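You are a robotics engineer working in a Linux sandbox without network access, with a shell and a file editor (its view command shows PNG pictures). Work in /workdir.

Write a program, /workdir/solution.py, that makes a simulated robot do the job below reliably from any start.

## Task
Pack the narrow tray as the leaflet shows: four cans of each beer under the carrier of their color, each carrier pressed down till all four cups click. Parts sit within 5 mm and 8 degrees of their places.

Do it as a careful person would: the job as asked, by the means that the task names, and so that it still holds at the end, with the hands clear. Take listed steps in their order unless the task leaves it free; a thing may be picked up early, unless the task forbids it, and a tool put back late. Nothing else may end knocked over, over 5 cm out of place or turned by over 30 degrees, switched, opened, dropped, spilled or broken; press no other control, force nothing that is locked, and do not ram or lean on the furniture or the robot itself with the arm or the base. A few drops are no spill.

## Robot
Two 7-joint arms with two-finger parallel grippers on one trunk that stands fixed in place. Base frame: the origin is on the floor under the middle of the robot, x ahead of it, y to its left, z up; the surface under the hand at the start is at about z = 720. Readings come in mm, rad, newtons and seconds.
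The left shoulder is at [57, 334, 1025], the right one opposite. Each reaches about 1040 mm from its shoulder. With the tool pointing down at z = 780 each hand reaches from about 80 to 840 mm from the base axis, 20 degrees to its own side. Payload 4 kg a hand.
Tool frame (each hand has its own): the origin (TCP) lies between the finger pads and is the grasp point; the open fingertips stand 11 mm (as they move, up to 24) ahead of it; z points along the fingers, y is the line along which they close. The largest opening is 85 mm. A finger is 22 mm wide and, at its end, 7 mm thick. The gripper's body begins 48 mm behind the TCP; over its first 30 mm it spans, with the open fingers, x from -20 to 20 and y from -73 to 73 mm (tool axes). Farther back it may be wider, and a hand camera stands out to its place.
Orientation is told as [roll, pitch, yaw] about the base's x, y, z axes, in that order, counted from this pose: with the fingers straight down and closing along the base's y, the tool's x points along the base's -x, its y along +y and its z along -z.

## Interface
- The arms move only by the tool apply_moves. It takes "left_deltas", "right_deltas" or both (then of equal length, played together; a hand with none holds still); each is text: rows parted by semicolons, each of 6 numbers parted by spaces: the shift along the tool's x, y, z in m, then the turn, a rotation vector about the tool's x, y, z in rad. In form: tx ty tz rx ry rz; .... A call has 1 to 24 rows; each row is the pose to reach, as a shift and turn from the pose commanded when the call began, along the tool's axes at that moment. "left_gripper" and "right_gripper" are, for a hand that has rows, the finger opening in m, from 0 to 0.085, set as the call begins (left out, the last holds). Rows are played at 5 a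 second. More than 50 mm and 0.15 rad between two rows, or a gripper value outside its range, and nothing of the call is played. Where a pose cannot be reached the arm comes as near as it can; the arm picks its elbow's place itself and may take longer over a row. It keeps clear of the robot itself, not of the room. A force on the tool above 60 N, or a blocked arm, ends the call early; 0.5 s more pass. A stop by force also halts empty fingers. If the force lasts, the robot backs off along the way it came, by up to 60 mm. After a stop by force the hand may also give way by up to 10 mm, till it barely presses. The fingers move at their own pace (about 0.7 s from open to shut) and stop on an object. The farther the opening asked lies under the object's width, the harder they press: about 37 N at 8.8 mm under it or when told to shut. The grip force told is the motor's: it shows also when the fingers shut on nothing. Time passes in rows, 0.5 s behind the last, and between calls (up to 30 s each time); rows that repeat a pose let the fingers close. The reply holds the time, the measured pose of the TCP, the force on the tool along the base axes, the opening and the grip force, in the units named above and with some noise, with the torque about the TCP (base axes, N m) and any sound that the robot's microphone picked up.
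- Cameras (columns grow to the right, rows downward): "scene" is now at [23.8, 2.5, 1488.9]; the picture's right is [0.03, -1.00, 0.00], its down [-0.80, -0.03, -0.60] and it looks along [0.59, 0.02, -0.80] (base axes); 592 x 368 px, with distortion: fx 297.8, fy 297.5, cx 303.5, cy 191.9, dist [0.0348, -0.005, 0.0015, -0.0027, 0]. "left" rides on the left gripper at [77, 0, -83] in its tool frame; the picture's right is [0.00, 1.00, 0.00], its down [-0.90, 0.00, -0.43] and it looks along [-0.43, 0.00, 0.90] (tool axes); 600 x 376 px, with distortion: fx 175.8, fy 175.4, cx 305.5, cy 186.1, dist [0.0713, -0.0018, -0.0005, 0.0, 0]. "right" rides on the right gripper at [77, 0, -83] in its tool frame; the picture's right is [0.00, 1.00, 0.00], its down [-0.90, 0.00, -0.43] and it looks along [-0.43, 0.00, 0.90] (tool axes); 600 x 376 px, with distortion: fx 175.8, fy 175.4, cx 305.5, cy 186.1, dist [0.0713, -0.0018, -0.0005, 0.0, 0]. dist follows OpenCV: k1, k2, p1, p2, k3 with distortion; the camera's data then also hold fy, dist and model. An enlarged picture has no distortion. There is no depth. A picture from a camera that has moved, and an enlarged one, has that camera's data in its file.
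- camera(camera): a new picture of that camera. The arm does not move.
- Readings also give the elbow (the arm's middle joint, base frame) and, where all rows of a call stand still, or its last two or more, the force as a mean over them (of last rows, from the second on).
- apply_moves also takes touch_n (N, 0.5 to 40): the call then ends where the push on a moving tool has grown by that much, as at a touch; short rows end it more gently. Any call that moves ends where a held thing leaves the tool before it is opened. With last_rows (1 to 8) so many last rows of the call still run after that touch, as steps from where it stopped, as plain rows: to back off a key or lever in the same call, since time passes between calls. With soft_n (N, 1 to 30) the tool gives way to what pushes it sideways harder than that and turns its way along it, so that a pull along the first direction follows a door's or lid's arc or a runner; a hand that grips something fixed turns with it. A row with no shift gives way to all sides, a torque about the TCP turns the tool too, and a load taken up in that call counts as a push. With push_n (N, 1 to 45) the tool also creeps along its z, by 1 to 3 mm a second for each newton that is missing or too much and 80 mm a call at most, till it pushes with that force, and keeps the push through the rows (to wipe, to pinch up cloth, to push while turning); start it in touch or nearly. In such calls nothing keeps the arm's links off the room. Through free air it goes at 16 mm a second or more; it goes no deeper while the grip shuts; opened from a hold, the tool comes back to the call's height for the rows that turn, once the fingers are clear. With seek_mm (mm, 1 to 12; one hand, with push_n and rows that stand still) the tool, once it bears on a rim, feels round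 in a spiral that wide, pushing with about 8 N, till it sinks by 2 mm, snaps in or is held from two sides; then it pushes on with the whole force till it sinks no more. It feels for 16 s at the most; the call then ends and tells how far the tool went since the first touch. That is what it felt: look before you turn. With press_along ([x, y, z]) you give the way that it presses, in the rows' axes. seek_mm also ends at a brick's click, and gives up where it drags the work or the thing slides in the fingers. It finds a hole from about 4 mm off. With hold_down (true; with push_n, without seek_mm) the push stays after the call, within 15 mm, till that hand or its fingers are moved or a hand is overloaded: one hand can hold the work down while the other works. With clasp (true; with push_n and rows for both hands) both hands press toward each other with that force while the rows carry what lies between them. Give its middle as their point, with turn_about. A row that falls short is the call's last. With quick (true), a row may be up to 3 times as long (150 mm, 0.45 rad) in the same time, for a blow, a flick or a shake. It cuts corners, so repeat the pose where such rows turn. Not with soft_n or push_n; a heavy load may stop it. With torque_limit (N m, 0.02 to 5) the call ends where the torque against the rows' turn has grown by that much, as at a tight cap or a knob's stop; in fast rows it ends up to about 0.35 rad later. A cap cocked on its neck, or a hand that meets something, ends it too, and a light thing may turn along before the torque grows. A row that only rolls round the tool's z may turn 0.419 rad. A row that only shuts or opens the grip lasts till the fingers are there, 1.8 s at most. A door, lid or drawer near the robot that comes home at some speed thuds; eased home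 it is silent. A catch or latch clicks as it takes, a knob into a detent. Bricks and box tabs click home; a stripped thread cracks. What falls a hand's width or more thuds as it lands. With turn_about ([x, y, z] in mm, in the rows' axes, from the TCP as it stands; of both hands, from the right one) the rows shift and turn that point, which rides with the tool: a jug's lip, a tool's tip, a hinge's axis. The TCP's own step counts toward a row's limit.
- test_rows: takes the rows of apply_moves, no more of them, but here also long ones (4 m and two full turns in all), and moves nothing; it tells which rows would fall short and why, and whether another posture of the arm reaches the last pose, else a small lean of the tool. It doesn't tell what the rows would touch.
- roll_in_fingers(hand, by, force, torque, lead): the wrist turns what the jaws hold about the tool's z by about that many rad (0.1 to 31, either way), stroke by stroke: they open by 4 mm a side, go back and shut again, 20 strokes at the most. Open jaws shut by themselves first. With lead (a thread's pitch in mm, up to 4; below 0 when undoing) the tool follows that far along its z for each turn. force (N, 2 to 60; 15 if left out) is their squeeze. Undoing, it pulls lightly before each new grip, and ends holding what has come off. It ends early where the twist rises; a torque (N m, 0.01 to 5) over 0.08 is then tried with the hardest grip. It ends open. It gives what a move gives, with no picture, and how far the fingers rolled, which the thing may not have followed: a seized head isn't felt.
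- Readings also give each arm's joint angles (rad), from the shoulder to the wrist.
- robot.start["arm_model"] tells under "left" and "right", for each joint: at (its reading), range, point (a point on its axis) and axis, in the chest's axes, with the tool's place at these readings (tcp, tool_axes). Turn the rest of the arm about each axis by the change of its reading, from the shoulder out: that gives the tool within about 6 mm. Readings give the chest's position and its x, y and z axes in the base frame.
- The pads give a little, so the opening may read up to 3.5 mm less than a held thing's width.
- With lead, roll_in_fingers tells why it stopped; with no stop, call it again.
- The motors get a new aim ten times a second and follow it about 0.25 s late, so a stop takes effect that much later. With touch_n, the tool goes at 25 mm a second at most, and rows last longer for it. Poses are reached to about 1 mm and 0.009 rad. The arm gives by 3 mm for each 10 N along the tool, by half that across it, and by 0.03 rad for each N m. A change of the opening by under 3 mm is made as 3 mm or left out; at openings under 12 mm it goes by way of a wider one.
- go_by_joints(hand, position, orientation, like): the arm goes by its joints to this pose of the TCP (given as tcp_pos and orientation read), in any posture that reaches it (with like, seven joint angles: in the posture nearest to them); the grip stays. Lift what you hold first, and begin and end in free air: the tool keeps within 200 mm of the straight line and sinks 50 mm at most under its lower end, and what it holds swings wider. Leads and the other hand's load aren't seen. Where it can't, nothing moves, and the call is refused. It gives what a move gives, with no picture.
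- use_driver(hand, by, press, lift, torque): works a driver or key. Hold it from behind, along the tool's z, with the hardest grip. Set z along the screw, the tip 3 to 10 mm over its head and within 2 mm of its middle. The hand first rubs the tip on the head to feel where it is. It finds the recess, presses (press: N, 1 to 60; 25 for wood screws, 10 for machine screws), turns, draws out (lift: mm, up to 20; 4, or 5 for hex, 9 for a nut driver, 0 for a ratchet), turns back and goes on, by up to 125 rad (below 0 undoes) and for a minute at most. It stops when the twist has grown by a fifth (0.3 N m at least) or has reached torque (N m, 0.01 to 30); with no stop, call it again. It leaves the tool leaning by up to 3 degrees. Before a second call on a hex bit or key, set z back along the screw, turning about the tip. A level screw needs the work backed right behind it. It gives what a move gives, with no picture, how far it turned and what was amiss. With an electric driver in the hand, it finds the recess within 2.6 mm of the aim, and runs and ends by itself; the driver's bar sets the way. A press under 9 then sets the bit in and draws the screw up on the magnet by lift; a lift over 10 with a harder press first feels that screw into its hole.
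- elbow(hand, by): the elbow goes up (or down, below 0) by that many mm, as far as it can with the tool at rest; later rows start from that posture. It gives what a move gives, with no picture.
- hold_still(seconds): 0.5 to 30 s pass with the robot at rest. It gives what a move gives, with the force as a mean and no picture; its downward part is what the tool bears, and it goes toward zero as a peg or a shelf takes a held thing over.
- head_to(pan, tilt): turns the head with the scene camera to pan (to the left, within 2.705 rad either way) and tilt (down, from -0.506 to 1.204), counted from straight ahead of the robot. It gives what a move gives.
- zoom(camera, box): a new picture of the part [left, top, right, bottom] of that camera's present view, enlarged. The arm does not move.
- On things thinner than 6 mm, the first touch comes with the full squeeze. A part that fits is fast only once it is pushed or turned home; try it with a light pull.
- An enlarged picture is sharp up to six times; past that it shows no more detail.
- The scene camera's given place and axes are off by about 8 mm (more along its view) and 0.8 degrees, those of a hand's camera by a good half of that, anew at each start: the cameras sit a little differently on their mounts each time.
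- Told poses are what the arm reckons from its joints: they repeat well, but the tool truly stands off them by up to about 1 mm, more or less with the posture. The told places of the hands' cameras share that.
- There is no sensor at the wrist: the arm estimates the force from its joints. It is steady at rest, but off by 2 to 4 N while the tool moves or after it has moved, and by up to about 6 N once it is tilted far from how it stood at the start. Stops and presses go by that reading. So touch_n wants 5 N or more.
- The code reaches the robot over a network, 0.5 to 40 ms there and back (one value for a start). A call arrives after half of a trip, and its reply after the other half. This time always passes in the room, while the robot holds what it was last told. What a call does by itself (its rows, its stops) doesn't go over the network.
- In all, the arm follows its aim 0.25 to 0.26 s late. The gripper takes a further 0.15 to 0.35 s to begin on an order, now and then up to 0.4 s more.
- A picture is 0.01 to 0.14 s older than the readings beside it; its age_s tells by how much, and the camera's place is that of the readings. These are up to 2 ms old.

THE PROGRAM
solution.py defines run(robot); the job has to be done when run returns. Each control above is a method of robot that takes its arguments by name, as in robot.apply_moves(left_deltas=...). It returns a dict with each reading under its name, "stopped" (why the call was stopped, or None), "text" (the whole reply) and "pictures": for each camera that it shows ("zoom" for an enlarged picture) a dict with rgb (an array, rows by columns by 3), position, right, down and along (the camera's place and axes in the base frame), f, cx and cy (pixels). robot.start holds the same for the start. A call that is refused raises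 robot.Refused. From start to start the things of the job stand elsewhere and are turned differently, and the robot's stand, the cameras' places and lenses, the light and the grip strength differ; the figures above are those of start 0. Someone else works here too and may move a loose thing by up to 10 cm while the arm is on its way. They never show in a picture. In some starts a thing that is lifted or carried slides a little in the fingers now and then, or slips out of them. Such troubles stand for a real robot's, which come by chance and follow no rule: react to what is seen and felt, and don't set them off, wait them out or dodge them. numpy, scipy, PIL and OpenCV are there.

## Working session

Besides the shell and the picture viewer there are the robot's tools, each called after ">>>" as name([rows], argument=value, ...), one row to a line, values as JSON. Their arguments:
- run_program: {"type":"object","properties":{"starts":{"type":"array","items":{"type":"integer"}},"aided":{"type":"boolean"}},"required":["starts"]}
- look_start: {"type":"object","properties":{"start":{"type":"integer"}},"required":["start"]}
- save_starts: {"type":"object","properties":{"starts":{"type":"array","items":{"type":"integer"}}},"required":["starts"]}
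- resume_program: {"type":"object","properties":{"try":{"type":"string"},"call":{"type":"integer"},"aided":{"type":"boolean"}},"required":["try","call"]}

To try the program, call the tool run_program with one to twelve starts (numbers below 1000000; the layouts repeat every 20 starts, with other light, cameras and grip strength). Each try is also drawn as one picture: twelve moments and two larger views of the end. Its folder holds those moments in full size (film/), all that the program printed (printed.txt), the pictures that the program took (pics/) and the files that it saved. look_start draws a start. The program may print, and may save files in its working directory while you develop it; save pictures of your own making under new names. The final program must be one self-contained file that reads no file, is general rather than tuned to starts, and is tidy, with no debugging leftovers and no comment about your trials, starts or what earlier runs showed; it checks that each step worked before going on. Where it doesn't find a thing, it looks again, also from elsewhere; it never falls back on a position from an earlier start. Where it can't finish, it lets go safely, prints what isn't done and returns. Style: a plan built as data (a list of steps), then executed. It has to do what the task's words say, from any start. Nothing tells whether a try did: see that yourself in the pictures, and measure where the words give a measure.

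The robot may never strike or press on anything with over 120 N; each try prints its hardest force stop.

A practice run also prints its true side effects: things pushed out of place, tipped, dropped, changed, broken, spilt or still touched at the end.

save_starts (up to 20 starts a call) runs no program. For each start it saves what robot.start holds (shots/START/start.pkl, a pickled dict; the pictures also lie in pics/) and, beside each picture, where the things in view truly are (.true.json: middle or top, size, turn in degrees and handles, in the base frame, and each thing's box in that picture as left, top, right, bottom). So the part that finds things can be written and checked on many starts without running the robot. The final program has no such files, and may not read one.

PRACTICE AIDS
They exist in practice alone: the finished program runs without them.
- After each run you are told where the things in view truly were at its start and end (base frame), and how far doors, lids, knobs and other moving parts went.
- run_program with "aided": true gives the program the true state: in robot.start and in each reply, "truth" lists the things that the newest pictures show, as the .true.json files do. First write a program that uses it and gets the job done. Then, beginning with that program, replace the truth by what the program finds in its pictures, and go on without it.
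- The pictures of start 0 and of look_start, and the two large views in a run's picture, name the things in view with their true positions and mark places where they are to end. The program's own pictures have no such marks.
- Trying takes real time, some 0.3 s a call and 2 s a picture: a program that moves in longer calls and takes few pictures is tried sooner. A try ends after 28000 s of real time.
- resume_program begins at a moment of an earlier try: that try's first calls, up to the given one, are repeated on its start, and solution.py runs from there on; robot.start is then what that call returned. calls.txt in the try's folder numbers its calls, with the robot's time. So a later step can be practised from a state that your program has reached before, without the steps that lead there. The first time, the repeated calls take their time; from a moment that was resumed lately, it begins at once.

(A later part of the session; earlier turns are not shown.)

```bash
cd /workdir/dev; cat p8_cans.py; cat p6_cell.py
```

```text
# ---------------------------------------------------------------- moving cans

WIDE_OPEN, JUST_OPEN, CAN_GRIP = 85.0, 73.0, 54.0
CAN_TILTS = np.radians([0, 8, 14, 20, -8, -14, -20, -25])
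DETOUR_COST, HIGH_COST = 8.0, 30.0


@dataclass
class Transfer:
    """A way to take a can along `path`, raised by `rise`, to where its lid is at `target`."""
    cost: float
    hand: Hand
    can: Lid
    target: np.ndarray
    pick: Pose
    drop: Pose
    path: np.ndarray
    rise: float

    def poses(self, lengths, lid_on_tool):
        """The hand's poses after so many mm of the path; the wrist turns evenly on the way."""
        hand, poses = self.hand, []
        ends = self.pick.yaw - hand.heading(self.can.centre), self.drop.yaw - hand.heading(self.target)
        turns = np.interp(lengths, (0, distances(self.path)[-1] + 1e-6), ends)
        for lid, turn in zip(lifted(along(self.path, lengths), self.can.centre[2] + self.rise), turns):
            pose = Pose(lid, hand.heading(lid) + turn, self.pick.tilt)
            poses.append(pose.shifted(*-pose.axes @ lid_on_tool))
        return poses

    def sketch(self):
        lid_on_tool = (self.can.centre - self.pick.place) @ self.pick.axes
        return self.poses(np.linspace(0, distances(self.path)[-1], 8), lid_on_tool)

    def repeats(self, other):
        return (self.hand is other.hand and self.pick.tilt == other.pick.tilt
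                and norm(self.path[[0, -1]] - other.path[[0, -1]]).max() < 6)


@dataclass
class HeldCan:
    """`lid` and the upward `axis` are in the tool's axes; `slide` is how far it has slid in the fingers."""
    lid: np.ndarray
    axis: np.ndarray
    first_drop: float = 0.0
    slide: float = 0.0

    @property
    def foot(self):
        return self.lid - (CAN_HEIGHT + self.slide) * self.axis


def cheapest(plans):
    return sorted(plans, key=lambda plan: plan.cost)


def least_cost(plans):
    return plans[0].cost if plans else 2 * HIGH_COST


def charged(plans, cost):
    return [replace(plan, cost=plan.cost + cost) for plan in plans]


def best_pose(place, hand, lid, others, hold, opening, wanted_room, yaws):
    """The best way to have the fingers round the can under `lid`, as (cost, pose), or None. `hold`
    is the tool's tilt and how far the TCP lies below the lid and behind the can's axis."""
    tilt, depth, behind = hold
    outline, others, best = gripper_outline(opening), [other for other in others if norm(other - lid) < 200], None
    poses = [Pose(point, yaw, tilt) for point, yaw in zip(lid - lifted(behind * unit(yaws), depth), yaws)]
    twists = np.array([hand.twist(pose) for pose in poses])
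    strains = 0.3 * np.abs(twists - 0.2) + 10 * np.maximum(0, -0.15 - twists)
    for index in np.argsort(strains):
        pose, cost = poses[index], strains[index]
        if best and cost > best[0]:
            break
        slack = min(hand.slack(pose), hand.slack(pose.shifted(z=LOW_RISE)))
        gap = place.gaps(pose.place + outline @ pose.axes.T, others).min() if slack > 0 else 0
        cost += max(0, 25 - slack) / 10 + 6 * max(0, 1 - gap / wanted_room)
        if gap > 2 and (not best or cost < best[0]):
            best = cost, pose
    return best


def roomiest_spot(place, target, others):
    """The spot near a target where a can goes down clear of other cans and of the tray's walls."""
    if not place.in_tray(target):
        return target[:2]
    spots = target[:2] + trial_grid((5, 0.25), (5, 0.25))
    gaps = np.minimum(can_gaps(spots, others), -place.tray.outside(spots, TRAY_INSIDE - CAN_RADIUS))
    return spots[(np.minimum(gaps, 3.0) - 0.1 * norm(spots - target[:2])).argmax()]


def plan_transfers(place, can, target, others):
    """Each hand's best ways, one for each tilt, to take a can to the target past the other lids."""
    if can_gaps(target, others) < -3.5:
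        return []
    spot, routes = roomiest_spot(place, target, others), Routes(place, can.centre, others)
    path, rise, toll = routes.path(spot), LOW_RISE, routes.cost(spot) / 500
    if path is None:
        path, rise, toll = np.array([can.centre[:2], spot]), HIGH_RISE, HIGH_COST
    yaws, plans = place.tray.yaw + np.radians(np.arange(-180, 181, 7.5)), []
    pick_room, drop_room = (finger_room(place, lid, others) for lid in (can.centre, target))
    for hand in place.hands:
        for tilt in CAN_TILTS:
            options = []
            for depth, aside in ((18, 0), (18, 3), (18, -3), (15, 0), (15, 3), (12, 0), (12, 3)):
                hold = tilt, depth, 7 * math.tan(tilt) + aside
                drop = best_pose(place, hand, target, others, hold, *drop_room, yaws)
                pick = drop and best_pose(place, hand, can.centre, others, hold, *pick_room, yaws)
                if pick:
                    cost = toll + pick[0] + drop[0] + 6 * abs(tilt) + (18 - depth) / 2 + abs(aside) / 3
                    options.append(Transfer(cost, hand, can, target, pick[1], drop[1], path, rise))
            plans += [plan for plan in cheapest(options)[:1] if min(map(hand.slack, plan.sketch())) > 0]
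    return cheapest(plans)


def finger_room(place, lid, others):
    """How wide the fingers are opened round a can, and the gap that they should keep from others."""
    return (JUST_OPEN, 4.0) if place.in_tray(lid) or can_gaps(lid, others) < 20 else (WIDE_OPEN, 10.0)


def spare_spots(place, others):
    """Places for a lid where a can may stand on the bare table with room all round."""
    low, high = place.bounds()
    spots = level_grid(low + 15, high - 15, 15.0, place.lid_level).reshape(-1, 3)
    return spots[(can_gaps(spots, others) > 30) & (place.leaflet_gaps(spots) > 30)
                 & (place.tray.outside(spots, TRAY_INSIDE) > CAN_RADIUS + 25)
                 & (place.rack.outside(spots, RACK_SIZE) > CAN_RADIUS + 15)]


def spread(spots, costs, count, spacing=60.0):
    """The cheapest few spots that lie well apart."""
    chosen = []
    for spot in spots[np.argsort(costs)][:np.isfinite(costs).sum()]:
        if len(chosen) < count and all(norm(spot - other) > spacing for other in chosen):
            chosen.append(spot)
    return chosen


def plan_aside(place, can, keep_free, more_lids=()):
    """Ways to stand a can on a spare spot close by that is well clear of some points."""
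    others = [*place.lids(without=can), *more_lids]
    spots, routes = spare_spots(place, others), Routes(place, can.centre, others)
    spots = spots[(can_gaps(spots, keep_free) > LEAST_GAP + 12) & (norm(spots - can.centre) > 15)]
    return cheapest(plan for spot in spread(spots, np.array([routes.cost(spot) for spot in spots]), 3)
                    for plan in plan_transfers(place, can, spot, others))


def plan_clearings(place, can, target, movable):
    """Ways to stand another can aside so that this one has a low way to the target."""
    plans = []
    for blocker in movable:
        others = [lid for lid in place.lids(without=can) if lid is not blocker.centre]
        near = blocker is not can and min(norm(blocker.centre - can.centre), norm(blocker.centre - target)) < 250
        onward = plan_transfers(place, can, target, others) if near else []
        if least_cost(onward) < HIGH_COST:
            way = along(onward[0].path, np.linspace(0, distances(onward[0].path)[-1], 60))
            plans += charged(plan_aside(place, blocker, way), onward[0].cost + DETOUR_COST)
    return plans


def plan_relays(place, can, target):
    """Ways to stand a can nearer to the target or to both arms, to take it on from there with another
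    hand or tilt."""
    others, plans = place.lids(without=can), []
    spots = spare_spots(place, others)

    def nearing(*points):
        far = np.max([norm(np.r_[[can.centre], spots] - point) for point in points], 0)
        return np.where(far[1:] < far[0] - 40, far[1:], np.inf)

    to_target, to_arms = nearing(target), nearing(*(hand.shoulder for hand in place.hands))
    for costs in (to_target, to_target + norm(spots - can.centre), to_arms):
        for spot in spread(spots, costs, 3):
            onward = plan_transfers(place, replace(can, centre=spot), target, others)
            if onward or costs is to_arms:
                plans += charged(plan_transfers(place, can, spot, others), least_cost(onward) + DETOUR_COST)
    return plans


def plan_column(place, cans, targets, movable):
    """Ways to put one of the cans at one of a column's targets, the best first; each is also charged
    with the best way that it leaves for the other can and target. Detours come after the easy ways."""
    options = []
    for can in cans:
        for target in targets:
            later = 0
            if len(cans) > 1 and len(targets) > 1:
                second, last = cans[can is cans[0]], targets[target is targets[0]]
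                others = [lid for lid in place.lids(without=can) if lid is not second.centre] + [target]
                later = least_cost(plan_transfers(place, second, last, others) or charged(
                    plan_transfers(place, replace(second, centre=last), last, others), 2 * DETOUR_COST))
            options.append((can, target, later, plan_transfers(place, can, target, place.lids(without=can))))
    plans = cheapest(plan for _, _, later, ways in options for plan in charged(ways, later))
    while plans and plans[0].cost < min(later for _, _, later, _ in options) + 2 * DETOUR_COST:
        yield plans.pop(0)
    for can, target, later, _ in options:
        plans += charged(plan_clearings(place, can, target, movable) + plan_relays(place, can, target), later)
    yield from cheapest(plans)


def choose_transfer(place, plans):
    """The first plan that is in reach and hasn't failed before; failing that, all get a new chance."""
    for plan in plans:
        fresh = not any(map(plan.repeats, place.tried))
        if fresh and plan.hand.reaches(plan.pick.shifted(z=75), plan.pick, *plan.sketch(), plan.drop):
            place.tried.append(plan)
            debug("plan", plan.hand.name, plan.can.colour, plan.can.centre[:2], plan.target[:2], "cost %.1f yaws %.0f %.0f tilt %.0f rise %.0f" % (plan.cost, math.degrees(plan.pick.yaw), math.degrees(plan.drop.yaw), math.degrees(plan.pick.tilt), plan.rise), plan.can.centre - plan.pick.place, "t", plan.hand.reply["time_s"])
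            return plan
        debug("not in reach", plan.hand.name, np.degrees([plan.pick.yaw, plan.drop.yaw, plan.pick.tilt]))
    place.tried.clear()
    raise Setback("no way is found to move the can")


def seen_drop(hand):
    """How far the held can's lid is seen below where it was taken to be."""
    expected = hand.to_base(hand.load.lid)
    drop = lid_drop(hand.look(around([expected, expected - 12 * UP], 42)), expected)
    if drop is None:
        raise Setback("the can isn't seen in the fingers")
    return drop


def expect_known(place, seen):
    if any(min(norm(lid.centre - np.array(place.lids()))) > 10 for lid in seen):
        debug("unexpected", [l.centre for l in seen])
        raise Setback("the cans don't stand as they did")


def pick_can(place, plan):
    """Closes the fingers on a can, having seen that it and its neighbours still stand as surveyed."""
    hand, known = plan.hand, plan.can.centre
    hand.move(plan.pick.shifted(z=75), opening=finger_room(place, known, place.lids(without=plan.can))[0])
    seen = find_lids(hand.look(around(known, 100)), known[:2] - 130, known[:2] + 130, known[2], 0.6)
    expect_known(place, [lid for lid in seen if lid.share > 0.8])
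    lid = next((lid.centre for lid in seen if norm(lid.centre - known) < 8), None)
    if lid is None:
        raise Setback("the can isn't where it was")
    pose = plan.pick.shifted(*(lid - known))
    hand.move(pose.shifted(z=40))
    if hand.feel(pose, 8.0):
        raise Setback("the fingers met something on the way down to the can")
    hand.centre(pose.axes.T @ (lid - pose.place), lid, within=0.8)
    between_pads = np.array([1.0, 0.0, 1.0])
    hand.take(HeldCan(hand.to_tool(lid) * between_pads, hand.measured()[1][2] * between_pads), CAN_GRIP, 2 * CAN_RADIUS)
    hand.load.first_drop = seen_drop(hand)
    debug(" picked", lid - known, hand.load.first_drop, hand.reading("grip_width"), hand.reading("grasp_force"))
    if abs(hand.load.first_drop) > 3:
        raise Setback("the can doesn't sit well in the fingers")


def carry_can(place, plan):
    """Lifts the held can and takes it along its path: slowly, so that it lands on its foot if it slips."""
    hand, others = plan.hand, place.lids(without=plan.can)
    beside = around(lifted(plan.path, place.lid_level), 110).reshape(-1, 3)
    expect_known(place, find_lids(place.overlook(beside), beside.min(0)[:2], beside.max(0)[:2], place.lid_level))
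    lengths, total = [0.0], distances(plan.path)[-1]
    while lengths[-1] < total:
        gap = can_gaps(along(plan.path, lengths[-1] + np.arange(0, 30, 5)), others).min()
        lengths.append(min(total, lengths[-1] + (25.0 if plan.rise == HIGH_RISE else np.clip(gap, 7, 13))))
    poses = plan.poses(lengths, hand.load.lid)
    poses = [pose.shifted(*-hand.bias * length / max(total, 1)) for pose, length in zip(poses, lengths)]
    hand.carry(poses[1:], 26.0)
    hand.load.slide = seen_drop(hand) - hand.load.first_drop


def lower_can(hand, z, force=8.0, step=10.0):
    """Lowers the held can's foot to a height; tells whether it touched something before."""
    return hand.feel(hand.aim.shifted(z=z - hand.to_base(hand.load.foot)[2]), force, step)


def descend(hand, spot, levels, floor):
    """Lowers the held can over a spot, level by level, until it hangs just above the floor."""
    for level in [*levels, floor + 4]:
        hand.centre(hand.load.foot, spot)
        if level < hand.to_base(hand.load.foot)[2] - 2 and lower_can(hand, level):
            debug(" touched at", hand.to_base(hand.load.foot)[2] - floor, hand.reading("contact_force"))
            hand.load.slide = seen_drop(hand) - hand.load.first_drop
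            if hand.to_base(hand.load.foot)[2] > floor + 3:
                raise Setback("the can met something on the way down")
            hand.move(hand.aim.shifted(z=4))
            return


def set_can_down(place, plan):
    """Stands the held can at its target, lets go and draws the fingers up."""
    hand, tray, others = plan.hand, place.tray, place.lids(without=plan.can)
    floor = plan.target[2] - CAN_HEIGHT
    if place.in_tray(plan.target):
        seen, share = fit_tray(place.overlook(place.tray_outline()), tray, others + [hand.to_base(hand.load.lid)],
                               place.in_tray_axes(place.packed(without=plan.can)))
        debug(" over slot", seen.to_base(tray.to_own(plan.target)) - plan.target[:2], share, "slide", hand.load.slide)
        if share < 0.5 or norm(seen.to_base(tray.to_own(plan.target)) - plan.target[:2]) > 2.5:
            raise Setback("the tray doesn't lie as it did")
    descend(hand, plan.path[-1] - hand.bias, [place.lid_level + 2, tray.centre[2] + 6], floor)
    hand.centre(hand.load.foot, plan.target[:2] - hand.bias)
< truncated lines 298-471 >
...el + 140))
        if not self.is_parked(hand) or np.abs(hand.reading("joint angles") - EASY_JOINTS).max() > 0.8:
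            debug("swing", hand.name, hand.aim.place, hand.reading("joint angles"))
            hand.swing_to(rest, EASY_JOINTS)

    def above(self, pose):
        """The pose from which a hand comes down to this one, clear of all standing cans."""
        return pose.at(max(pose.place[2], self.lid_level + 70))

    def make_ready(self):
        for hand in self.hands:
            hand.move(hand.aim.at(self.rest_pose(hand).place[2]), opening=WIDE_OPEN)
            self.park(hand)
        self.robot.head_to(pan=0.0, tilt=0.96)
        self.head = View(self.robot.camera(camera="scene")["pictures"]["scene"])

    def overlook(self, points):
        """An enlarged picture of these points from the head camera."""
        self.head.remount(self.head_mount)
        reply = self.robot.zoom(camera="scene", box=zoom_box(self.head, points))
        return View(reply["pictures"]["zoom"], self.head_mount)

    def lookout(self, hand, middle, height):
        """The pose in which a hand's camera, so high above the table, has the freest view of a place."""
        (offset, lens_axes), nearby, options = hand.lens_on_tool, around(middle, 50)[0], []
        for tilt, turn in itertools.product((-0.45, -0.2, 0.0, 0.25, 0.5), (0.2, 1.3, 2.3)):
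            pose = Pose(middle, hand.heading(middle) + hand.side * turn, tilt)
            sight = pose.axes @ lens_axes[:, 2]
            pose.place = middle + sight * (self.table + height - middle[2]) / sight[2] - pose.axes @ offset
            free = hand.lens_at(pose.place, pose.axes).sees(nearby, self.lids()).mean()
            roomy = self.gaps(pose.place + gripper_outline(WIDE_OPEN) @ pose.axes.T, self.lids()).min() > 25
            if roomy and hand.slack(pose) > 5 and hand.side * pose.place[1] > -120:
                options.append((0.3 * tilt + 0.03 * turn - free, pose))
        return next((pose for _, pose in sorted(options, key=lambda option: option[0]) if hand.reaches(pose)), None)

    def hand_views(self, points, height=430.0):
        """Pictures of these points from each hand that gets to look at them, the nearer hand first."""
        middle = np.reshape(points, (-1, 3)).mean(0)
        for hand in sorted(self.hands, key=lambda hand: -hand.side * middle[1]):
            pose = self.lookout(hand, middle, height)
            if pose:
                hand.move(self.above(pose), pose, step=48.0)
                view = hand.look(points)
                self.park(hand)
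                yield view

    def views(self, points):
        """Pictures of these points: from the head and, as long as more are asked for, from the hands."""
        yield self.overlook(points)
        yield from self.hand_views(points)

    def sweep(self, z):
        """Enlarged pictures that cover the whole table, each with its box."""
        size = (TABLE_HIGH - TABLE_LOW) / (2, 3)
        for cell in np.ndindex(2, 3):
            low, high = TABLE_LOW + size * cell - 35, TABLE_LOW + size * cell + size + 35
            yield self.overlook(level_grid(low, high + 1, 20.0, z)), low, high

    def note_lids(self, found, view, low, high):
        """Adds the view's lids to those found; a lid in the tray stands higher by the tray's floor."""
        for lid in find_lids(view, low, high, self.lid_level):
            if self.in_tray(lid.centre):
                lid.centre = view.at_height(lid.centre, self.lid_level + TRAY_FLOOR)
            if all(norm(lid.centre - other.centre) > 40 for other in found):
                found.append(lid)

    def calibration_poses(self, hand, middle):
        offset, lens_axes = hand.lens_on_tool
        for turn, tilt, distance in ((-0.45, 0, 240), (0.2, 0.45, 260), (0.8, 0, 300), (1.4, -0.4, 240),
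                                     (1.6, 0.4, 260), (2.0, 0, 220), (2.55, 0, 280)):
            pose = Pose(middle, hand.heading(middle) + hand.side * turn, tilt)
            pose.place = middle - pose.axes @ (offset + distance * lens_axes[:, 2])
            if hand.slack(pose) > 0:
                yield pose

    def calibrate(self):
        """Looks at the standing cans from many sides to learn how each camera truly sits."""
        self.make_ready()
        self.cans = []
        for view, low, high in self.sweep(self.lid_level):
            self.note_lids(self.cans, view, low, high)
        views = []
        for hand in self.hands:
            own = np.array([lid for lid in self.lids() if hand.side * (lid[1] - np.mean(self.lids(), 0)[1]) > 0])
            if len(own) < 3:
                raise Setback(f"too few cans are seen on the {hand.name}")
            middle = own.mean(0)
            nearest = own[np.argsort(norm(own - middle))[:5]]
            views.append(("scene", self.overlook(around(own, 50))))
            for pose in self.calibration_poses(hand, middle):
                if hand.reaches(pose):
                    hand.move(pose)
                    debug('cal pose', pose.place, pose.yaw, pose.tilt, hand.reading('joint angles'))
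                    views.append((hand.name, hand.look(around(nearest, 40))))
            self.park(hand)
        mounts, z = {name: np.zeros(6) for name in ("left", "right", "scene")}, self.lid_level
        low, high = np.min(self.lids(), 0)[:2] - 70, np.max(self.lids(), 0)[:2] + 70
        for _ in range(2):
            sightings = [(name, view, lid) for name, view in views for lid in find_lids(view, low, high, z, 0.85)]
            mounts, z, agreeing = adjust_cameras(sightings, mounts, z)
            for name, view in views:
                view.remount(mounts[name])
        if min(agreeing.values()) < 7:
            raise Setback("the cameras' views of the cans don't agree")
        self.table, self.head_mount = z - CAN_HEIGHT, mounts["scene"]
        for hand in self.hands:
            hand.mount = mounts[hand.name]
        self.calibrated = True
        debug("CAL", (self.table, self.head_mount.tolist(), [h.mount.tolist() for h in self.hands]))

    def tray_outline(self):
        corners = self.tray.to_base(np.sign(CORNERS) * (TRAY_INSIDE + 20))
        return np.r_[lifted(corners, self.tray.centre[2] - 15), lifted(corners, self.lid_level + 10)]

    def search_tray(self, view, low, high, packed=()):
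        """Finds the tray within a box of the table: by the packed cans, or by its rim while they are few."""
        lids = [lid.centre for lid in find_lids(view, low - 280, high + 280, self.lid_level + TRAY_FLOOR)]
        if len(packed) > 2 and len(lids) > 2:
            self.tray = follow_cans(self.tray, packed, lids)
        else:
            self.tray = find_tray(view, low, high, self.table + TRAY_HEIGHT, lids)

    def tray_views(self, packed):
        """Pictures of the tray, each with the packed cans that help to fit it: first of where it lay,
        then of where a search finds it, at last from the hands."""
        area = level_grid(TRAY_LOW - (80, 200), TRAY_HIGH + (80, 200), 20.0, self.table + TRAY_HEIGHT)
        if self.tray:
            yield self.overlook(self.tray_outline()), packed
        for helping in (packed, []):
            self.search_tray(self.overlook(area), TRAY_LOW, TRAY_HIGH, helping)
            view = self.overlook(self.tray_outline())
            self.search_tray(view, self.tray.centre[:2] - 40, self.tray.centre[:2] + 40, helping)
            yield view, helping
        for view in self.hand_views(area):
            self.search_tray(view, TRAY_LOW, TRAY_HIGH)
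            yield view, []

    def survey_tray(self):
        """Finds the tray anew; gives the cans seen in it."""
        known = self.tray
        for view, helping in self.tray_views(self.in_tray_axes(self.packed())):
            outline, found = self.tray_outline(), []
            self.note_lids(found, view, outline.min(0)[:2] - 60, outline.max(0)[:2] + 60)
            lids = [can.centre for can in found]
            shown = [own for own in helping if can_gaps(self.tray.to_base(own), lids) < 9 - 2 * CAN_RADIUS]
            tray, share = fit_tray(view, self.tray, lids, shown if len(shown) > len(helping) / 3 else helping, 8.0)
            debug("survey tray", tray.centre, math.degrees(tray.yaw), share)
            shift = norm(tray.centre - known.centre) + abs(tray.yaw - known.yaw) * TRAY_INSIDE[1] if known else np.inf
            if share > (0.45 if shift < 1.0 else 0.62):
                self.tray = known if shift < 1.0 and helping else tray
                debug("  packed", " ".join("%.1f%s" % (c.warmth, (lambda o: o - (np.floor(o / PITCH) + 0.5) * PITCH)(self.tray.to_own(c.centre)).round(1)) for c in sorted(found, key=lambda c: -c.centre[1]) if self.in_tray(c.centre)))
                return [can for can in found if self.in_tray(can.centre)]
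        self.tray = known
        raise Setback("the tray isn't seen")

    def side_views(self):
        """A picture from a hand of each side of the table."""
        for side in (1, -1):
            yield from itertools.islice(self.hand_views(around(self.tray.centre + (0, 330 * side, 0), 500)), 1)

    def can_views(self):
        """Pictures with their boxes: of where loose cans stood, of the whole table, then from the hands."""
        for side in (1, -1):
            loose = [lid for lid in self.lids() if not self.in_tray(lid) and side * self.tray.to_own(lid)[1] > 0]
            if loose:
                points = around(loose, 60).reshape(-1, 3)
                yield self.overlook(points), points.min(0)[:2], points.max(0)[:2]
        yield from self.sweep(self.lid_level)
        for view in self.side_views():
            yield view, view.place[:2] - 350, view.place[:2] + 350

    def survey_cans(self):
        found, views = self.survey_tray(), self.can_views()
        while len(found) < 12 and (sighting := next(views, None)):
            self.note_lids(found, *sighting)
        self.cans = name_colours(found, 4)
        debug("survey cans", len(found), " ".join("%s%s" % (c.colour[:1], c.centre[:2].round()) for c in found if not self.in_tray(c.centre)))

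    def survey_full_tray(self):
        """Follows the full tray, whose rim is mostly hidden, by the bare lids and the pressed cups."""
        outline, z = around(self.tray_outline(), 40).reshape(-1, 3), self.lid_level + TRAY_FLOOR
        tops = [lid.centre for lid in find_lids(self.overlook(outline), outline.min(0) - 60, outline.max(0) + 60, z)]
        covered = []
        for carrier in self.carriers:
            if self.clicks(self.beers.index(carrier.colour)):
                cups = carrier.to_base(lifted(CORNERS, 0.0))
                tops += list(self.head.at_height(cups, z + CUP_OVER_LID - CLICK_TRAVEL))
            elif carrier.centre[2] > z:
                covered.append(carrier.colour)
        if len(tops) < 3:
            raise Setback("the packed cans aren't seen")
        owns, tops = np.array(self.in_tray_axes(self.cans)), lifted(tops, z)
        telling = [own for own, can in zip(owns, self.cans) if can.colour not in covered]
        for tray in (self.tray, follow_cans(self.tray, telling, tops)):
            gaps = norm(tray.to_base(owns)[:, None] - tops[:, :2])
            shown, nearest = gaps.min(1) < 6, tops[gaps.argmin(1)]
            if shown.sum() > max(2, 0.9 * len(tops)):
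                self.tray = fitted_frame(owns[shown], nearest[shown], tray.centre[2])
                for can, own, top, seen in zip(self.cans, owns, nearest, shown):
                    can.centre = top if seen else lifted(self.tray.to_base(own), z)
                debug("survey full", self.tray.centre, math.degrees(self.tray.yaw), shown.sum(), " ".join("%s%s" % (c.colour[0], (lambda o: o - (np.floor(o / PITCH) + 0.5) * PITCH)(self.tray.to_own(c.centre)).round(1)) for c in sorted(self.cans, key=lambda c: -c.centre[1])))
                return
        raise Setback("the packed cans don't stand as they did")

    def note_carriers(self, found, sightings):
        """Adds the carriers in pictures with their boxes to those found, level ones first; of two fits at
        one place the better one stays."""
        for leans, sighting in itertools.product(((0.0,), (0.15, 0.3), (0.45, 0.6)), sightings):
            if sum(carrier.share > 0.72 for carrier in found) < 3:
                fits = sorted(found + find_carriers(*sighting, self.lids(), leans), key=lambda fit: -fit.share)
                spots = np.array([self.head.at_height(fit.centre, self.lid_level) for fit in fits])
                found[:] = [fit for i, fit in enumerate(fits) if np.all(norm(spots[:i] - spots[i]) > 55)][:3]

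    def survey_carriers(self):
        """Finds the carriers in front of the tray and on top of the cans, if need be from the hands."""
        found, middle = [], self.tray.centre[:2]
        boxes = [(middle - (350, 400), middle + (-20, 400), self.table + RACK_CUP_HEIGHT)]
        if self.rack:
            boxes += [(middle - (180, 310), middle + (180, 310), self.lid_level + TRAY_FLOOR + CUP_OVER_LID)]
        self.note_carriers(found, [(self.overlook(level_grid(low, high, 20.0, z)), low, high, z)
                                   for low, high, z in boxes])
        views = self.hand_views(around(self.tray.centre - (110, 0, 0), 350))
        while len(found) < 3 and (view := next(views, None)):
            self.note_carriers(found, [(view, middle - (350, 450), middle + (180, 450), z) for *_, z in boxes])
        self.carriers = name_colours(found, 1)
        debug("survey carriers", " ".join("%s %.2f %s yaw %.1f lean %.1f %.2f" % (c.colour[0], c.warmth, c.centre.round(1), math.degrees(c.yaw), math.degrees(c.lean), c.share) for c in self.carriers))
        if not self.rack:
            if len(self.carriers) < 2:
                raise Setback("the carriers aren't seen")
            centres = [self.head.at_height(carrier.centre, self.table + RACK_CUP_HEIGHT) for carrier in self.carriers]
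            self.rack = Frame(np.mean(centres, 0), 0.0)

    def read_leaflet(self):
        """Finds the leaflet, and reads from it in which order the beers are to stand."""
        for view in self.views(self.tray.centre + list(itertools.product((50, 450), (-400, 400), (-60, 220)))):
            self.leaflet = find_leaflet(view, self.tray, self.lids())
            self.beers = read_beers(view, self.leaflet, self.lids())
            debug("LEAFLET", self.leaflet.centre, math.degrees(self.leaflet.yaw), self.leaflet.share, self.beers)
            if self.beers:
                return
        raise Setback("the leaflet can't be read")

    def survey(self):
        """With the hands out of the way, finds the things on the table anew."""
        for hand in self.hands:
            self.park(hand)
        if len(self.packed()) == 12:
            self.survey_carriers()
            self.survey_full_tray()
        else:
            self.survey_cans()
            if not self.rack or len(self.packed()) == 12:
                self.survey_carriers()
        self.surveyed = True
```

```bash
cd /workdir/dev; tail -n 42 p8_cans.py; sed -n 1,135p p6_cell.py
```

```text
                               place.in_tray_axes(place.packed(without=plan.can)))
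        debug(" over slot", seen.to_base(tray.to_own(plan.target)) - plan.target[:2], share, "slide", hand.load.slide)
        if share < 0.5 or norm(seen.to_base(tray.to_own(plan.target)) - plan.target[:2]) > 2.5:
            raise Setback("the tray doesn't lie as it did")
    descend(hand, plan.path[-1] - hand.bias, [place.lid_level + 2, tray.centre[2] + 6], floor)
    hand.centre(hand.load.foot, plan.target[:2] - hand.bias)
    touched = lower_can(hand, floor - 7 - max(hand.load.slide, 0), 6.0, 1.5)
    debug(" set", touched, hand.to_base(hand.load.foot) - plan.target + CAN_HEIGHT * UP, hand.bias, hand.reading("contact_force"))
    if not touched:
        raise Setback("the can didn't reach the floor")
    hand.load = None
    hand.grip(finger_room(place, plan.target, others)[0])
    hand.move(hand.aim.shifted(z=60), step=12.0)


def move_can(place, plans):
    """Carries out one of the plans, and learns from where the can then stands."""
    plan = choose_transfer(place, plans)
    pick_can(place, plan)
    carry_can(place, plan)
    set_can_down(place, plan)
    plan.can.centre = plan.target
    place.survey()
    miss = min((lid[:2] - plan.target[:2] for lid in place.lids()), key=norm)
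    if norm(miss) < 4 and place.in_tray(plan.target):
        plan.hand.bias = np.clip(plan.hand.bias + 0.5 * miss, -2, 2)


def column_is_packed(place, column):
    return all(place.seated(column, row) for row in (0, 1))


def pack_column(place, column):
    """Makes one move toward having two cans of the right beer in a column of the tray."""
    settled = [place.seated(earlier, row) for earlier in range(column + 1) for row in (0, 1)]
    movable = [can for can in place.cans if not any(can is other for other in settled)]
    targets = [place.slot(column, row) for row in (0, 1) if not place.seated(column, row)]
    cans = sorted((can for can in movable if can.colour == place.beers[column // 2]),
                  key=lambda can: (not place.in_tray(can.centre), -can.centre[1]))
    if not cans:
        raise Setback(f"no {place.beers[column // 2]} can is seen standing")
    move_can(place, plan_column(place, cans[:1 if place.in_tray(cans[0].centre) else len(targets)], targets, movable))

# ---------------------------------------------------------------- the workplace

NOMINAL_TABLE = 720.0
TABLE_LOW, TABLE_HIGH = np.array([170.0, -700.0]), np.array([920.0, 700.0])
TRAY_LOW, TRAY_HIGH = np.array([340.0, -260.0]), np.array([760.0, 260.0])
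TABLE_SIZE, TABLE_MARGIN = np.array([345.0, 600.0]), 65.0
TABLE_FROM_RACK = np.array([230.0, 0.0, 0.0])
EASY_JOINTS = [-1.3, 0.48, -1.4, 1.5, 0.47, 1.58, 2.65]


def adjust_cameras(sightings, mounts, z):
    """Finds the cameras' mounts and the lids' height for which all sightings of a lid agree."""
    places, owners = [], []
    for _, _, lid in sightings:
        gaps = [norm(lid.centre[:2] - place) for place in places]
        if min(gaps, default=1e9) > 40:
            places.append(lid.centre[:2])
        owners.append(int(np.argmin([norm(lid.centre[:2] - place) for place in places])))
    names = list(mounts)
    cameras = np.array([names.index(name) for name, _, _ in sightings])
    told_places = np.array([view.told_place for _, view, _ in sightings])
    told_axes = np.array([view.told_axes for _, view, _ in sightings])
    rays = np.array([(lid.centre - view.place) @ view.axes for _, view, lid in sightings])
    leeway = np.r_[np.tile([8.0] * 3 + [0.015] * 3, 3), 10.0] / 0.3
    expected = np.r_[np.zeros(18), NOMINAL_TABLE + CAN_HEIGHT]

    def misses(values):
        own = values[:18].reshape(3, 6)[cameras]
        origins = told_places + np.einsum("nij,nj->ni", told_axes, own[:, :3])
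        ways = np.einsum("nij,nj->ni", told_axes, Rotation.from_rotvec(own[:, 3:]).apply(rays))
        hits = origins + ways * ((values[18] - origins[:, 2]) / ways[:, 2])[:, None]
        return np.r_[(hits[:, :2] - values[19:].reshape(-1, 2)[owners]).ravel(), (values[:19] - expected) / leeway]

    values = np.r_[np.concatenate([mounts[name] for name in names]), z, np.ravel(places)]
    for loss, scale in (("soft_l1", 1.0), ("cauchy", 0.5)):
        values = least_squares(misses, values, loss=loss, f_scale=scale, x_scale="jac").x
    errors = norm(misses(values)[:-19].reshape(-1, 2))
    agreeing = {name: int((errors[cameras == i] < 1.0).sum()) for i, name in enumerate(names)}
    debug("adjust", len(errors), agreeing, "median", np.median(errors), "max", errors.max(), "z", values[18], values[:18].reshape(3, 6) * ([1] * 3 + [57.3] * 3))
    return dict(zip(names, values[:18].reshape(3, 6))), values[18], agreeing


class Workplace:
    """The hands, the head camera and what was last seen of the cans and the tray."""

    def __init__(self, robot):
        self.robot = robot
        self.hands = [Hand(robot, "left"), Hand(robot, "right")]
        self.table, self.head_mount, self.head = NOMINAL_TABLE, np.zeros(6), None
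        self.cans, self.carriers, self.beers = [], [], []
        self.tray, self.rack, self.leaflet = None, None, None
        self.calibrated, self.surveyed, self.tried = False, False, []

    @property
    def lid_level(self):
        return self.table + CAN_HEIGHT

    def lids(self, without=None):
        return [can.centre for can in self.cans if can is not without]

    def in_tray(self, point):
        return self.tray is not None and bool(np.all(np.abs(self.tray.to_own(point)) < TRAY_INSIDE))

    def slot(self, column, row):
        """Where a packed can's lid belongs; columns count from the left, rows from the back."""
        return lifted(self.tray.to_base(np.array([0.5 - row, 2.5 - column]) * PITCH), self.lid_level + TRAY_FLOOR)

    def seated(self, column, row):
        """The can that stands rightly in a slot, or None. While a slot beside it is still to be
        filled, it has to stand the more exactly."""
        beside = np.array([self.slot(column, 1 - row), self.slot(min(column + 1, 5), row)])
        tolerance = 5.0 if np.all(can_gaps(beside, self.lids()) < -50) else 3.0
        return next((can for can in self.cans if can.colour == self.beers[column // 2]
                     and norm(can.centre - self.slot(column, row)) < tolerance), None)

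    def packed(self, without=None):
        """The cans that stand rightly in the tray."""
        cans = [self.seated(*slot) for slot in np.ndindex(6, 2)] if self.beers else []
        return [can for can in cans if can and can is not without]

    def clicks(self, group):
        """How many cups of a group's carrier were heard to click; the carriers go on from left to right."""
        return max(0, sum(hand.clicks for hand in self.hands) - 4 * group)

    def in_tray_axes(self, cans):
        return [self.tray.to_own(can.centre) for can in cans]

    def bounds(self, *points):
        """The part of the table that lies well within its edges, widened to take in the points."""
        middle, reach = (self.rack.centre + TABLE_FROM_RACK)[:2], TABLE_SIZE - TABLE_MARGIN
        corners = np.array([middle - reach, middle + reach, *(point[:2] for point in points)])
        return corners.min(0), corners.max(0)

    def gaps(self, points, lids):
        """How far points lie from the leaflet and from the standing cans under these lids."""
        offsets = points[..., None, :] - np.reshape(lids, (-1, 3))
        radii = np.interp(offsets[..., 2], [-14, -4], [CAN_RADIUS, 27.5])
        from_cans = np.maximum(norm(offsets[..., :2]) - radii, offsets[..., 2]).min(-1, initial=100)
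        return np.minimum(from_cans, leaflet_gaps(self.leaflet, points)) if self.leaflet else from_cans

    def low_gaps(self, points):
        """How far points lie from the tray's walls and from the rack with its carriers."""
        heights, inside = points[..., 2] - self.table, -self.tray.outside(points, TRAY_INSIDE)
        from_walls = np.maximum(inside, self.tray.outside(points, TRAY_INSIDE + TRAY_WALLS))
        from_rack = np.maximum(self.rack.outside(points, RACK_SIZE), heights - RACK_CUP_HEIGHT - RING_HEIGHT)
        return np.minimum(np.maximum(from_walls, heights - TRAY_HEIGHT), from_rack)

    def leaflet_gaps(self, spots):
        """The gap that a can at each of the spots would have to the leaflet."""
        return leaflet_gaps(self.leaflet, lifted(spots, self.leaflet.centre[2])) - CAN_RADIUS

    def shows_bare(self, view, points):
        """Which points a view shows over the table, with no can, leaflet or carrier before or behind them."""
        ground = view.at_height(points, self.table)
        bare = view.sees(points) & (self.rack.outside(ground - TABLE_FROM_RACK, TABLE_SIZE) < 0)
        for height in np.arange(0, LEAFLET_SLOPE[2], 16.0):
            bare[bare] = self.gaps(view.at_height(points[bare], self.table + height), self.lids()) > 8
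        for carrier in self.carriers:
            bare &= norm(view.at_height(points, carrier.centre[2]) - carrier.centre) > 80
        return bare

    def rest_pose(self, hand):
        return Pose(np.array([400.0, hand.side * 500.0, self.table + 380]), hand.side * 0.2)

    def is_parked(self, hand):
        return norm(hand.aim.place - self.rest_pose(hand).place) < 5

    def park(self, hand):
        """Brings an arm out of the head camera's way, in a posture with room to turn the wrist."""
        rest = self.rest_pose(hand)
        if not self.is_parked(hand):
            if hand.aim.place[2] < self.lid_level + 55:
                hand.move(hand.aim.at(self.lid_level + 70), step=25.0)
            if hand.reaches(rest):
```

```bash
cd /workdir/dev; cat p9_plan.py; cat res.py; cat e19.py; cat build.sh final.sh rep.sh; cat dbg.py
```

```text
# ---------------------------------------------------------------- the plan

MOST_TRIES, MOST_MOVES = 6, 90


@dataclass
class Step:
    what: str
    act: Callable
    done: Callable
    details: tuple = ()


def hands_are_free(place):
    return not any(hand.load for hand in place.hands)


def free_hands(place):
    """Puts back what a hand still holds after a setback, and opens the fingers."""
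    for hand in place.hands:
        if hand.load:
            radius, opening = (CAN_RADIUS, JUST_OPEN) if isinstance(hand.load, HeldCan) else (RING_RADIUS, RING_OPEN)
            if hand.holds(2 * radius):
                hand.put_back()
            hand.load = None
            hand.grip(opening)


def hand_is_clear(place, hand):
    return not hand.load and place.is_parked(hand)


def clear_hand(place, hand):
    """Parks a hand; what it still holds is first let down where it is."""
    if hand.load:
        hand.load = None
        hand.feel(hand.aim.at(place.table + RACK_CUP_HEIGHT), 6.0)
        hand.grip(JUST_OPEN)
    place.park(hand)


def build_plan():
    plan = [Step("put down what the hands hold", free_hands, hands_are_free),
            Step("learn how the cameras sit", Workplace.calibrate, lambda place: place.calibrated),
            Step("look the table over", Workplace.survey, lambda place: place.surveyed),
            Step("read the leaflet", Workplace.read_leaflet, lambda place: place.beers),
            Step("have all twelve cans standing", stand_can_up, lambda place: len(place.cans) >= 12)]
    plan += [Step(f"stand two cans of their beer in column {column + 1} of the tray",
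                  pack_column, column_is_packed, (column,)) for column in range(6)]
    for group, name in enumerate(("left", "middle", "right")):
        plan += [Step(f"lay its carrier on the {name} four cans", lay_carrier, carrier_is_laid, (group,)),
                 Step(f"press the {name} carrier till four cups click", press_carrier, carrier_is_pressed, (group,))]
    return plan


def attempt(place, step):
    """Acts on a step once; tells whether that went without a setback."""
    try:
        step.act(place, *step.details)
    except (Setback, place.robot.Refused, ValueError, LookupError) as trouble:
        print(f"Setback while trying to {step.what}: {trouble}")
        debug_trace()
        place.surveyed = False
        return False
    return True


def execute(place, plan):
    """Keeps doing the first step that isn't done; gives the steps that are left if it has to give up."""
    setbacks = [0] * len(plan)
    for move in itertools.count():
        index = next((i for i, step in enumerate(plan) if not step.done(place, *step.details)), len(plan))
        if index == len(plan) or setbacks[index] == MOST_TRIES or move == MOST_MOVES:
            return plan[index:]
        setbacks[index] += not attempt(place, plan[index])


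def run(robot):
    place = Workplace(robot)
    left_over = execute(place, build_plan())
    for hand in place.hands:
        left_over += execute(place, [Step(f"get the {hand.name} hand clear", clear_hand, hand_is_clear, (hand,))])
    for step in left_over:
        print(f"Not done: {step.what}")
    if not left_over:
        print("The tray is packed and all twelve cups have clicked.")
    debug_end(place)

def resumed(robot, start, run_dir):
    import pickle, re
    first = pickle.load(open(f"/workdir/shots/{start}/start.pkl", "rb"))
    now = robot.start if "left_tcp_pos" in robot.start else robot.hold_still(seconds=0.5)
    robot.start = first
    place = Workplace(robot)
    lines = open(f"/workdir/runs/{run_dir}/printed.txt").read().split("\n")
    table, head, hands = eval([l for l in lines if l.startswith("CAL")][0][4:])
    place.table, place.head_mount = float(table), np.array(head)
    for hand, mount in zip(place.hands, hands):
        hand.mount, hand.reply = np.array(mount), now
        hand.aim = hand.measured_pose()
    place.head = View(robot.camera(camera="scene")["pictures"]["scene"])
    number = lambda l: list(map(float, re.findall(r"-?\d+\.?\d*", l)))
    n = number([l for l in lines if l.startswith("survey tray")][1])
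    place.tray = Frame(np.array(n[:3]), math.radians(n[3]))
    n = number([l for l in lines if l.startswith("survey cans")][0])
    o = place.tray_outline()
    place.note_lids(place.cans, place.overlook(o), o.min(0)[:2] - 60, o.max(0)[:2] + 60)
    return place

def run(robot):
    place = resumed(robot, 19, "051_start19")
    place.calibrated = True
    place.beers = ["orange", "blue", "white"]
    place.leaflet = level_solid([827.9, 109.5, 723.1], math.radians(-1.745))
    place.survey()
    print([h.reading("joint angles") for h in place.hands])
    for can in place.cans:
        if not place.in_tray(can.centre):
            for row in (0, 1):
                plans = plan_transfers(place, can, place.slot(4, row), place.lids(without=can))
                for plan in plans[:6]:
                    poses = [plan.pick.shifted(z=75), plan.pick, *plan.sketch(), plan.drop]
                    text = robot.test_rows(**plan.hand.deltas(plan.hand.rows(poses, 500, 1.2)))["text"]
                    debug(can.centre[:2], row, plan.hand.name, plan.cost, np.degrees([plan.pick.yaw, plan.drop.yaw, plan.pick.tilt]), np.array([plan.hand.slack(p) for p in poses]).round(), text)
#!/bin/bash
cd /workdir/dev; cat p[0-9]_*.py dbg.py "$@" > ../solution.py; python3 -c "import ast;ast.parse(open('/workdir/solution.py').read())"
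#!/bin/bash
cd /workdir/dev; cat p[0-9]_*.py | grep -v '^\s*debug[a-z_]*(' > ../solution.py; python3 lint.py ../solution.py
#!/bin/bash
for d in "$@"; do echo "== $d plans $(grep -c '^plan' $d/printed.txt) min lid share $(grep '^lid_drop' $d/printed.txt | awk '{print $2}' | sort -n | head -3 | tr '\n' ' ') tilts $(grep '^plan' $d/printed.txt | sed 's/.*tilt \([-0-9]*\).*/\1/' | tr '\n' ' ')"
grep -E "^(Setback|Not done|short|TRACE|stand|lying)|REPLY" $d/printed.txt | grep -v "heard: snap" | grep -v "REPLY.*left the tool" | sed 's/; the commanded.*//' | cut -c1-230; done


def debug(*a):
    np.set_printoptions(precision=2, suppress=True, linewidth=200)
    print(*[round(float(x), 3) if isinstance(x, (float, np.floating)) else x for x in a])

KNOWN = ("time_s", "left", "right", "chest", "head pan")
def debug_reply(reply):
    extra = [l for l in reply["text"].split("\n") if not l.startswith(KNOWN) and "as much as was asked" not in l]
    if extra:
        print("  REPLY t=%.1f" % reply["time_s"], " | ".join(extra))

def debug_end(place):
    if place.tray:
        place.overlook(place.tray_outline())
    place.robot.camera(camera="scene")

def debug_trace():
    import sys, traceback
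    if not isinstance(sys.exc_info()[1], Setback):
        print("TRACE", traceback.format_exc())
```

```bash
cd /workdir; sed -n 135,146p dev/p6_cell.py; sed -n 300,335p runs/057_start34/calls.txt | cut -c1-260; grep -n -B14 -A14 "^short" runs/057_start34/printed.txt | cut -c1-260 | head -80
```

```text
            if hand.reaches(rest):
                hand.move(rest, step=48.0)
            elif hand.aim.place[2] < self.lid_level + 130:
                hand.move(hand.aim.at(self.lid_level + 140))
        if not self.is_parked(hand) or np.abs(hand.reading("joint angles") - EASY_JOINTS).max() > 0.8:
            debug("swing", hand.name, hand.aim.place, hand.reading("joint angles"))
            hand.swing_to(rest, EASY_JOINTS)

    def above(self, pose):
        """The pose from which a hand comes down to this one, clear of all standing cans."""
        return pose.at(max(pose.place[2], self.lid_level + 70))

300 361.9 s apply_moves
301 362.9 s apply_moves
302 362.9 s test_rows
303 365.4 s apply_moves
304 365.5 s zoom
305 365.9 s zoom
306 365.9 s zoom
307 368.8 s test_rows
308 372.2 s apply_moves
309 372.2 s zoom
310 373.2 s apply_moves
311 375.3 s apply_moves
312 377.4 s apply_moves
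313 377.5 s zoom
314 377.6 s zoom
315 383.1 s apply_moves
316 388.5 s apply_moves
317 393.2 s apply_moves
318 394.1 s apply_moves
319 395.3 s apply_moves
320 396.0 s apply_moves
321 397.1 s apply_moves
322 397.8 s apply_moves
323 399.0 s apply_moves
324 399.9 s apply_moves
325 405.4 s apply_moves
326 410.3 s apply_moves
327 411.4 s apply_moves
328 414.3 s apply_moves
329 418.1 s apply_moves
330 420.0 s apply_moves
331 421.5 s apply_moves
332 421.6 s test_rows
333 425.1 s apply_moves
334 425.1 s zoom
335 425.6 s zoom
89-  packed 1.5[1.3 0.2] 1.5[1.9 0. ] 1.6[0.6 1.3] 1.4[ 1.2 -0.1] -0.7[-0.4  1.1] -0.7[ 0.8 -0.3] -0.7[0.3 0.5]
90-survey cans 12 w[521. 188.] w[282. 309.] b[ 314. -500.] w[ 464. -372.] w[ 576. -490.]
91-plan right blue [ 313.74 -499.93] [ 447.05 -123.23] cost 3.6 yaws -45 -45 tilt 0 rise 73 [ 0.  0. 18.] t 324.9
92-lid_drop 0.811 -0.275
93- picked [-0.23  0.71  0.  ] -0.275 66.1 34.5
94-lid_drop 0.829 -0.325
95- over slot [-0.19  0.05] 0.736 slide -0.05
96- set True [-0.59 -0.45  1.06] [0.97 0.89] [ 2.4  0.1 -5.1]
97-survey tray [480.3  -89.63 778.65] 0.098 0.838
98-  packed 1.5[1.2 0.3] 1.5[1.8 0.1] 1.5[0.5 1.3] 1.4[1. 0.] -0.7[-0.5  1.1] -0.9[ 0.6 -0.2] -0.9[0.1 0.5] -0.7[-0.3 -0.8]
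99-survey cans 12 w[282. 309.] w[521. 188.] w[ 464. -372.] w[ 576. -490.]
100-plan left white [281.51 309.48] [ 447.18 -190.23] cost 10.3 yaws 105 -60 tilt 14 rise 73 [-0.45  1.68 18.  ] t 288.1
101-lid_drop 0.735 0.702
102- picked [-0.19  0.13  0.  ] 0.702 65.2 34.7
103:short [ 65.89 -25.55   1.9 ] 70.699 [0.29 0.01 0.02] [-2.24 -0.88 -3.04  0.88 -0.04  1.13  3.06]
104:short [ 61.29 -24.35   2.4 ] 65.997 [ 0.27 -0.    0.02] [-2.23 -0.88 -3.04  0.89 -0.04  1.14  3.07]
105:short [ 55.89 -23.85   2.  ] 60.803 [0.27 0.01 0.03] [-2.22 -0.86 -3.04  0.92 -0.04  1.11  3.07]
106-Setback while trying to stand two cans of their beer in column 5 of the tray: the left hand fell short of its aim
107-  REPLY t=410.3 heard: thud
108:short [264.73 -92.63   8.  ] 280.579 [-0.92  0.03 -0.01] [-2.27 -0.62 -2.29  1.59 -0.26  0.98  2.21]
109-survey tray [480.47 -89.71 778.65] 0.074 0.864
110-  packed 1.4[1.3 0.2] 1.4[1.9 0.1] 1.6[0.5 1.3] 1.4[ 1.2 -0. ] -0.7[-0.5  1.1] -0.8[ 0.7 -0.3] -0.9[0.2 0.5] -0.7[-0.2 -0.8]
111-survey cans 11 w[282. 306.] w[ 464. -372.] w[ 576. -490.]
112- fallen guess [  20.39    4.88 1486.99] [410.   220.   771.29] [-0.94  0.17  0.3 ] 0.419
113-  fallen fit (array([413.6 , 213.55, 752.16]), array([-0.97,  0.23,  0.  ]), np.float64(0.9311740890688259))
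114-raise left 85.0 [166.69   0.     0.  ] [166.69  45.     0.  ] [464.83 201.43 845.35]
115- raised [0.   0.   4.25] 65.2 20.1
116-survey tray [480.42 -89.67 778.65] 0.089 0.855
117-  packed 1.5[1.9 0.1] 1.5[1.3 0.2] 1.5[0.5 1.3] 1.4[ 1.2 -0. ] -0.7[-0.5  1.1] -0.9[ 0.7 -0.2] -0.9[0.2 0.5] -0.7[-0.2 -0.8]
118-survey cans 12 w[282. 306.] w[ 464. -372.] w[ 576. -490.] w[467. 202.]
119-plan left white [466.74 202.27] [ 447.18 -190.23] cost 10.5 yaws -7 -60 tilt 8 rise 73 [ 0.98 -0.13 18.  ] t 473.2
120-lid_drop 0.815 0.864
121- picked [-0.58 -0.08  0.  ] 0.864 66.1 35.0
122-lid_drop 0.686 0.439
123- over slot [-0.18 -0.05] 0.807 slide -0.425
124- set True [-1.28 -0.59  1.13] [1.67 0.52] [ 1.9  0.5 -2.3]
125:short [-2.    0.3  -3.55] 4.085 [ 0.  0. -0.] [-1.37  0.71 -1.75  1.5   0.7   1.73  2.65]
126-survey tray [480.32 -89.79 778.65] 0.096 0.799
127-  packed 1.5[1.2 0.2] 1.5[1.7 0. ] 1.5[0.4 1.2] 1.4[ 1.1 -0.1] -0.7[-0.6  1. ] -0.9[ 0.6 -0.3] -0.9[0.1 0.4] -0.7[-0.4 -0.9] 0.2[ 0.4 -0.9]
128-survey cans 12 w[282. 306.] w[ 464. -372.] w[ 576. -490.]
129-plan left white [282.1  305.74] [ 514.18 -190.1 ] cost 7.6 yaws 0 135 tilt -8 rise 73 [ 2.02  0.   15.  ] t 522.5
130-lid_drop 0.837 1.054
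131- picked [0.06 0.46 0.  ] 1.054 65.5 34.9
132-lid_drop 0.873 1.025
133- over slot [-0.16 -0.03] 0.843 slide -0.029
134- set True [-1.08 -0.3   0.94] [1.88 0.06] [ 0.8  0.5 -2.1]
135-survey tray [480.4  -89.64 778.65] 0.09 0.792
136-  packed 1.5[1.2 0.2] 1.5[1.7 0.1] 1.6[0.4 1.3] 1.4[ 1.  -0.1] -0.7[-0.6  1.1] -0.9[ 0.6 -0.3] -0.9[0.1 0.5] -0.7[-0.4 -0.8] 0.2[ 0.8 -0.4] 0.2[ 0.4 -0.9]
137-survey cans 12 w[ 464. -372.] w[ 576. -490.]
138-plan right white [ 463.86 -371.97] [ 447.31 -257.23] cost 4.1 yaws -15 -52 tilt 0 rise 73 [ 0.  0. 18.] t 436.0
139-lid_drop 0.766 -0.29
```

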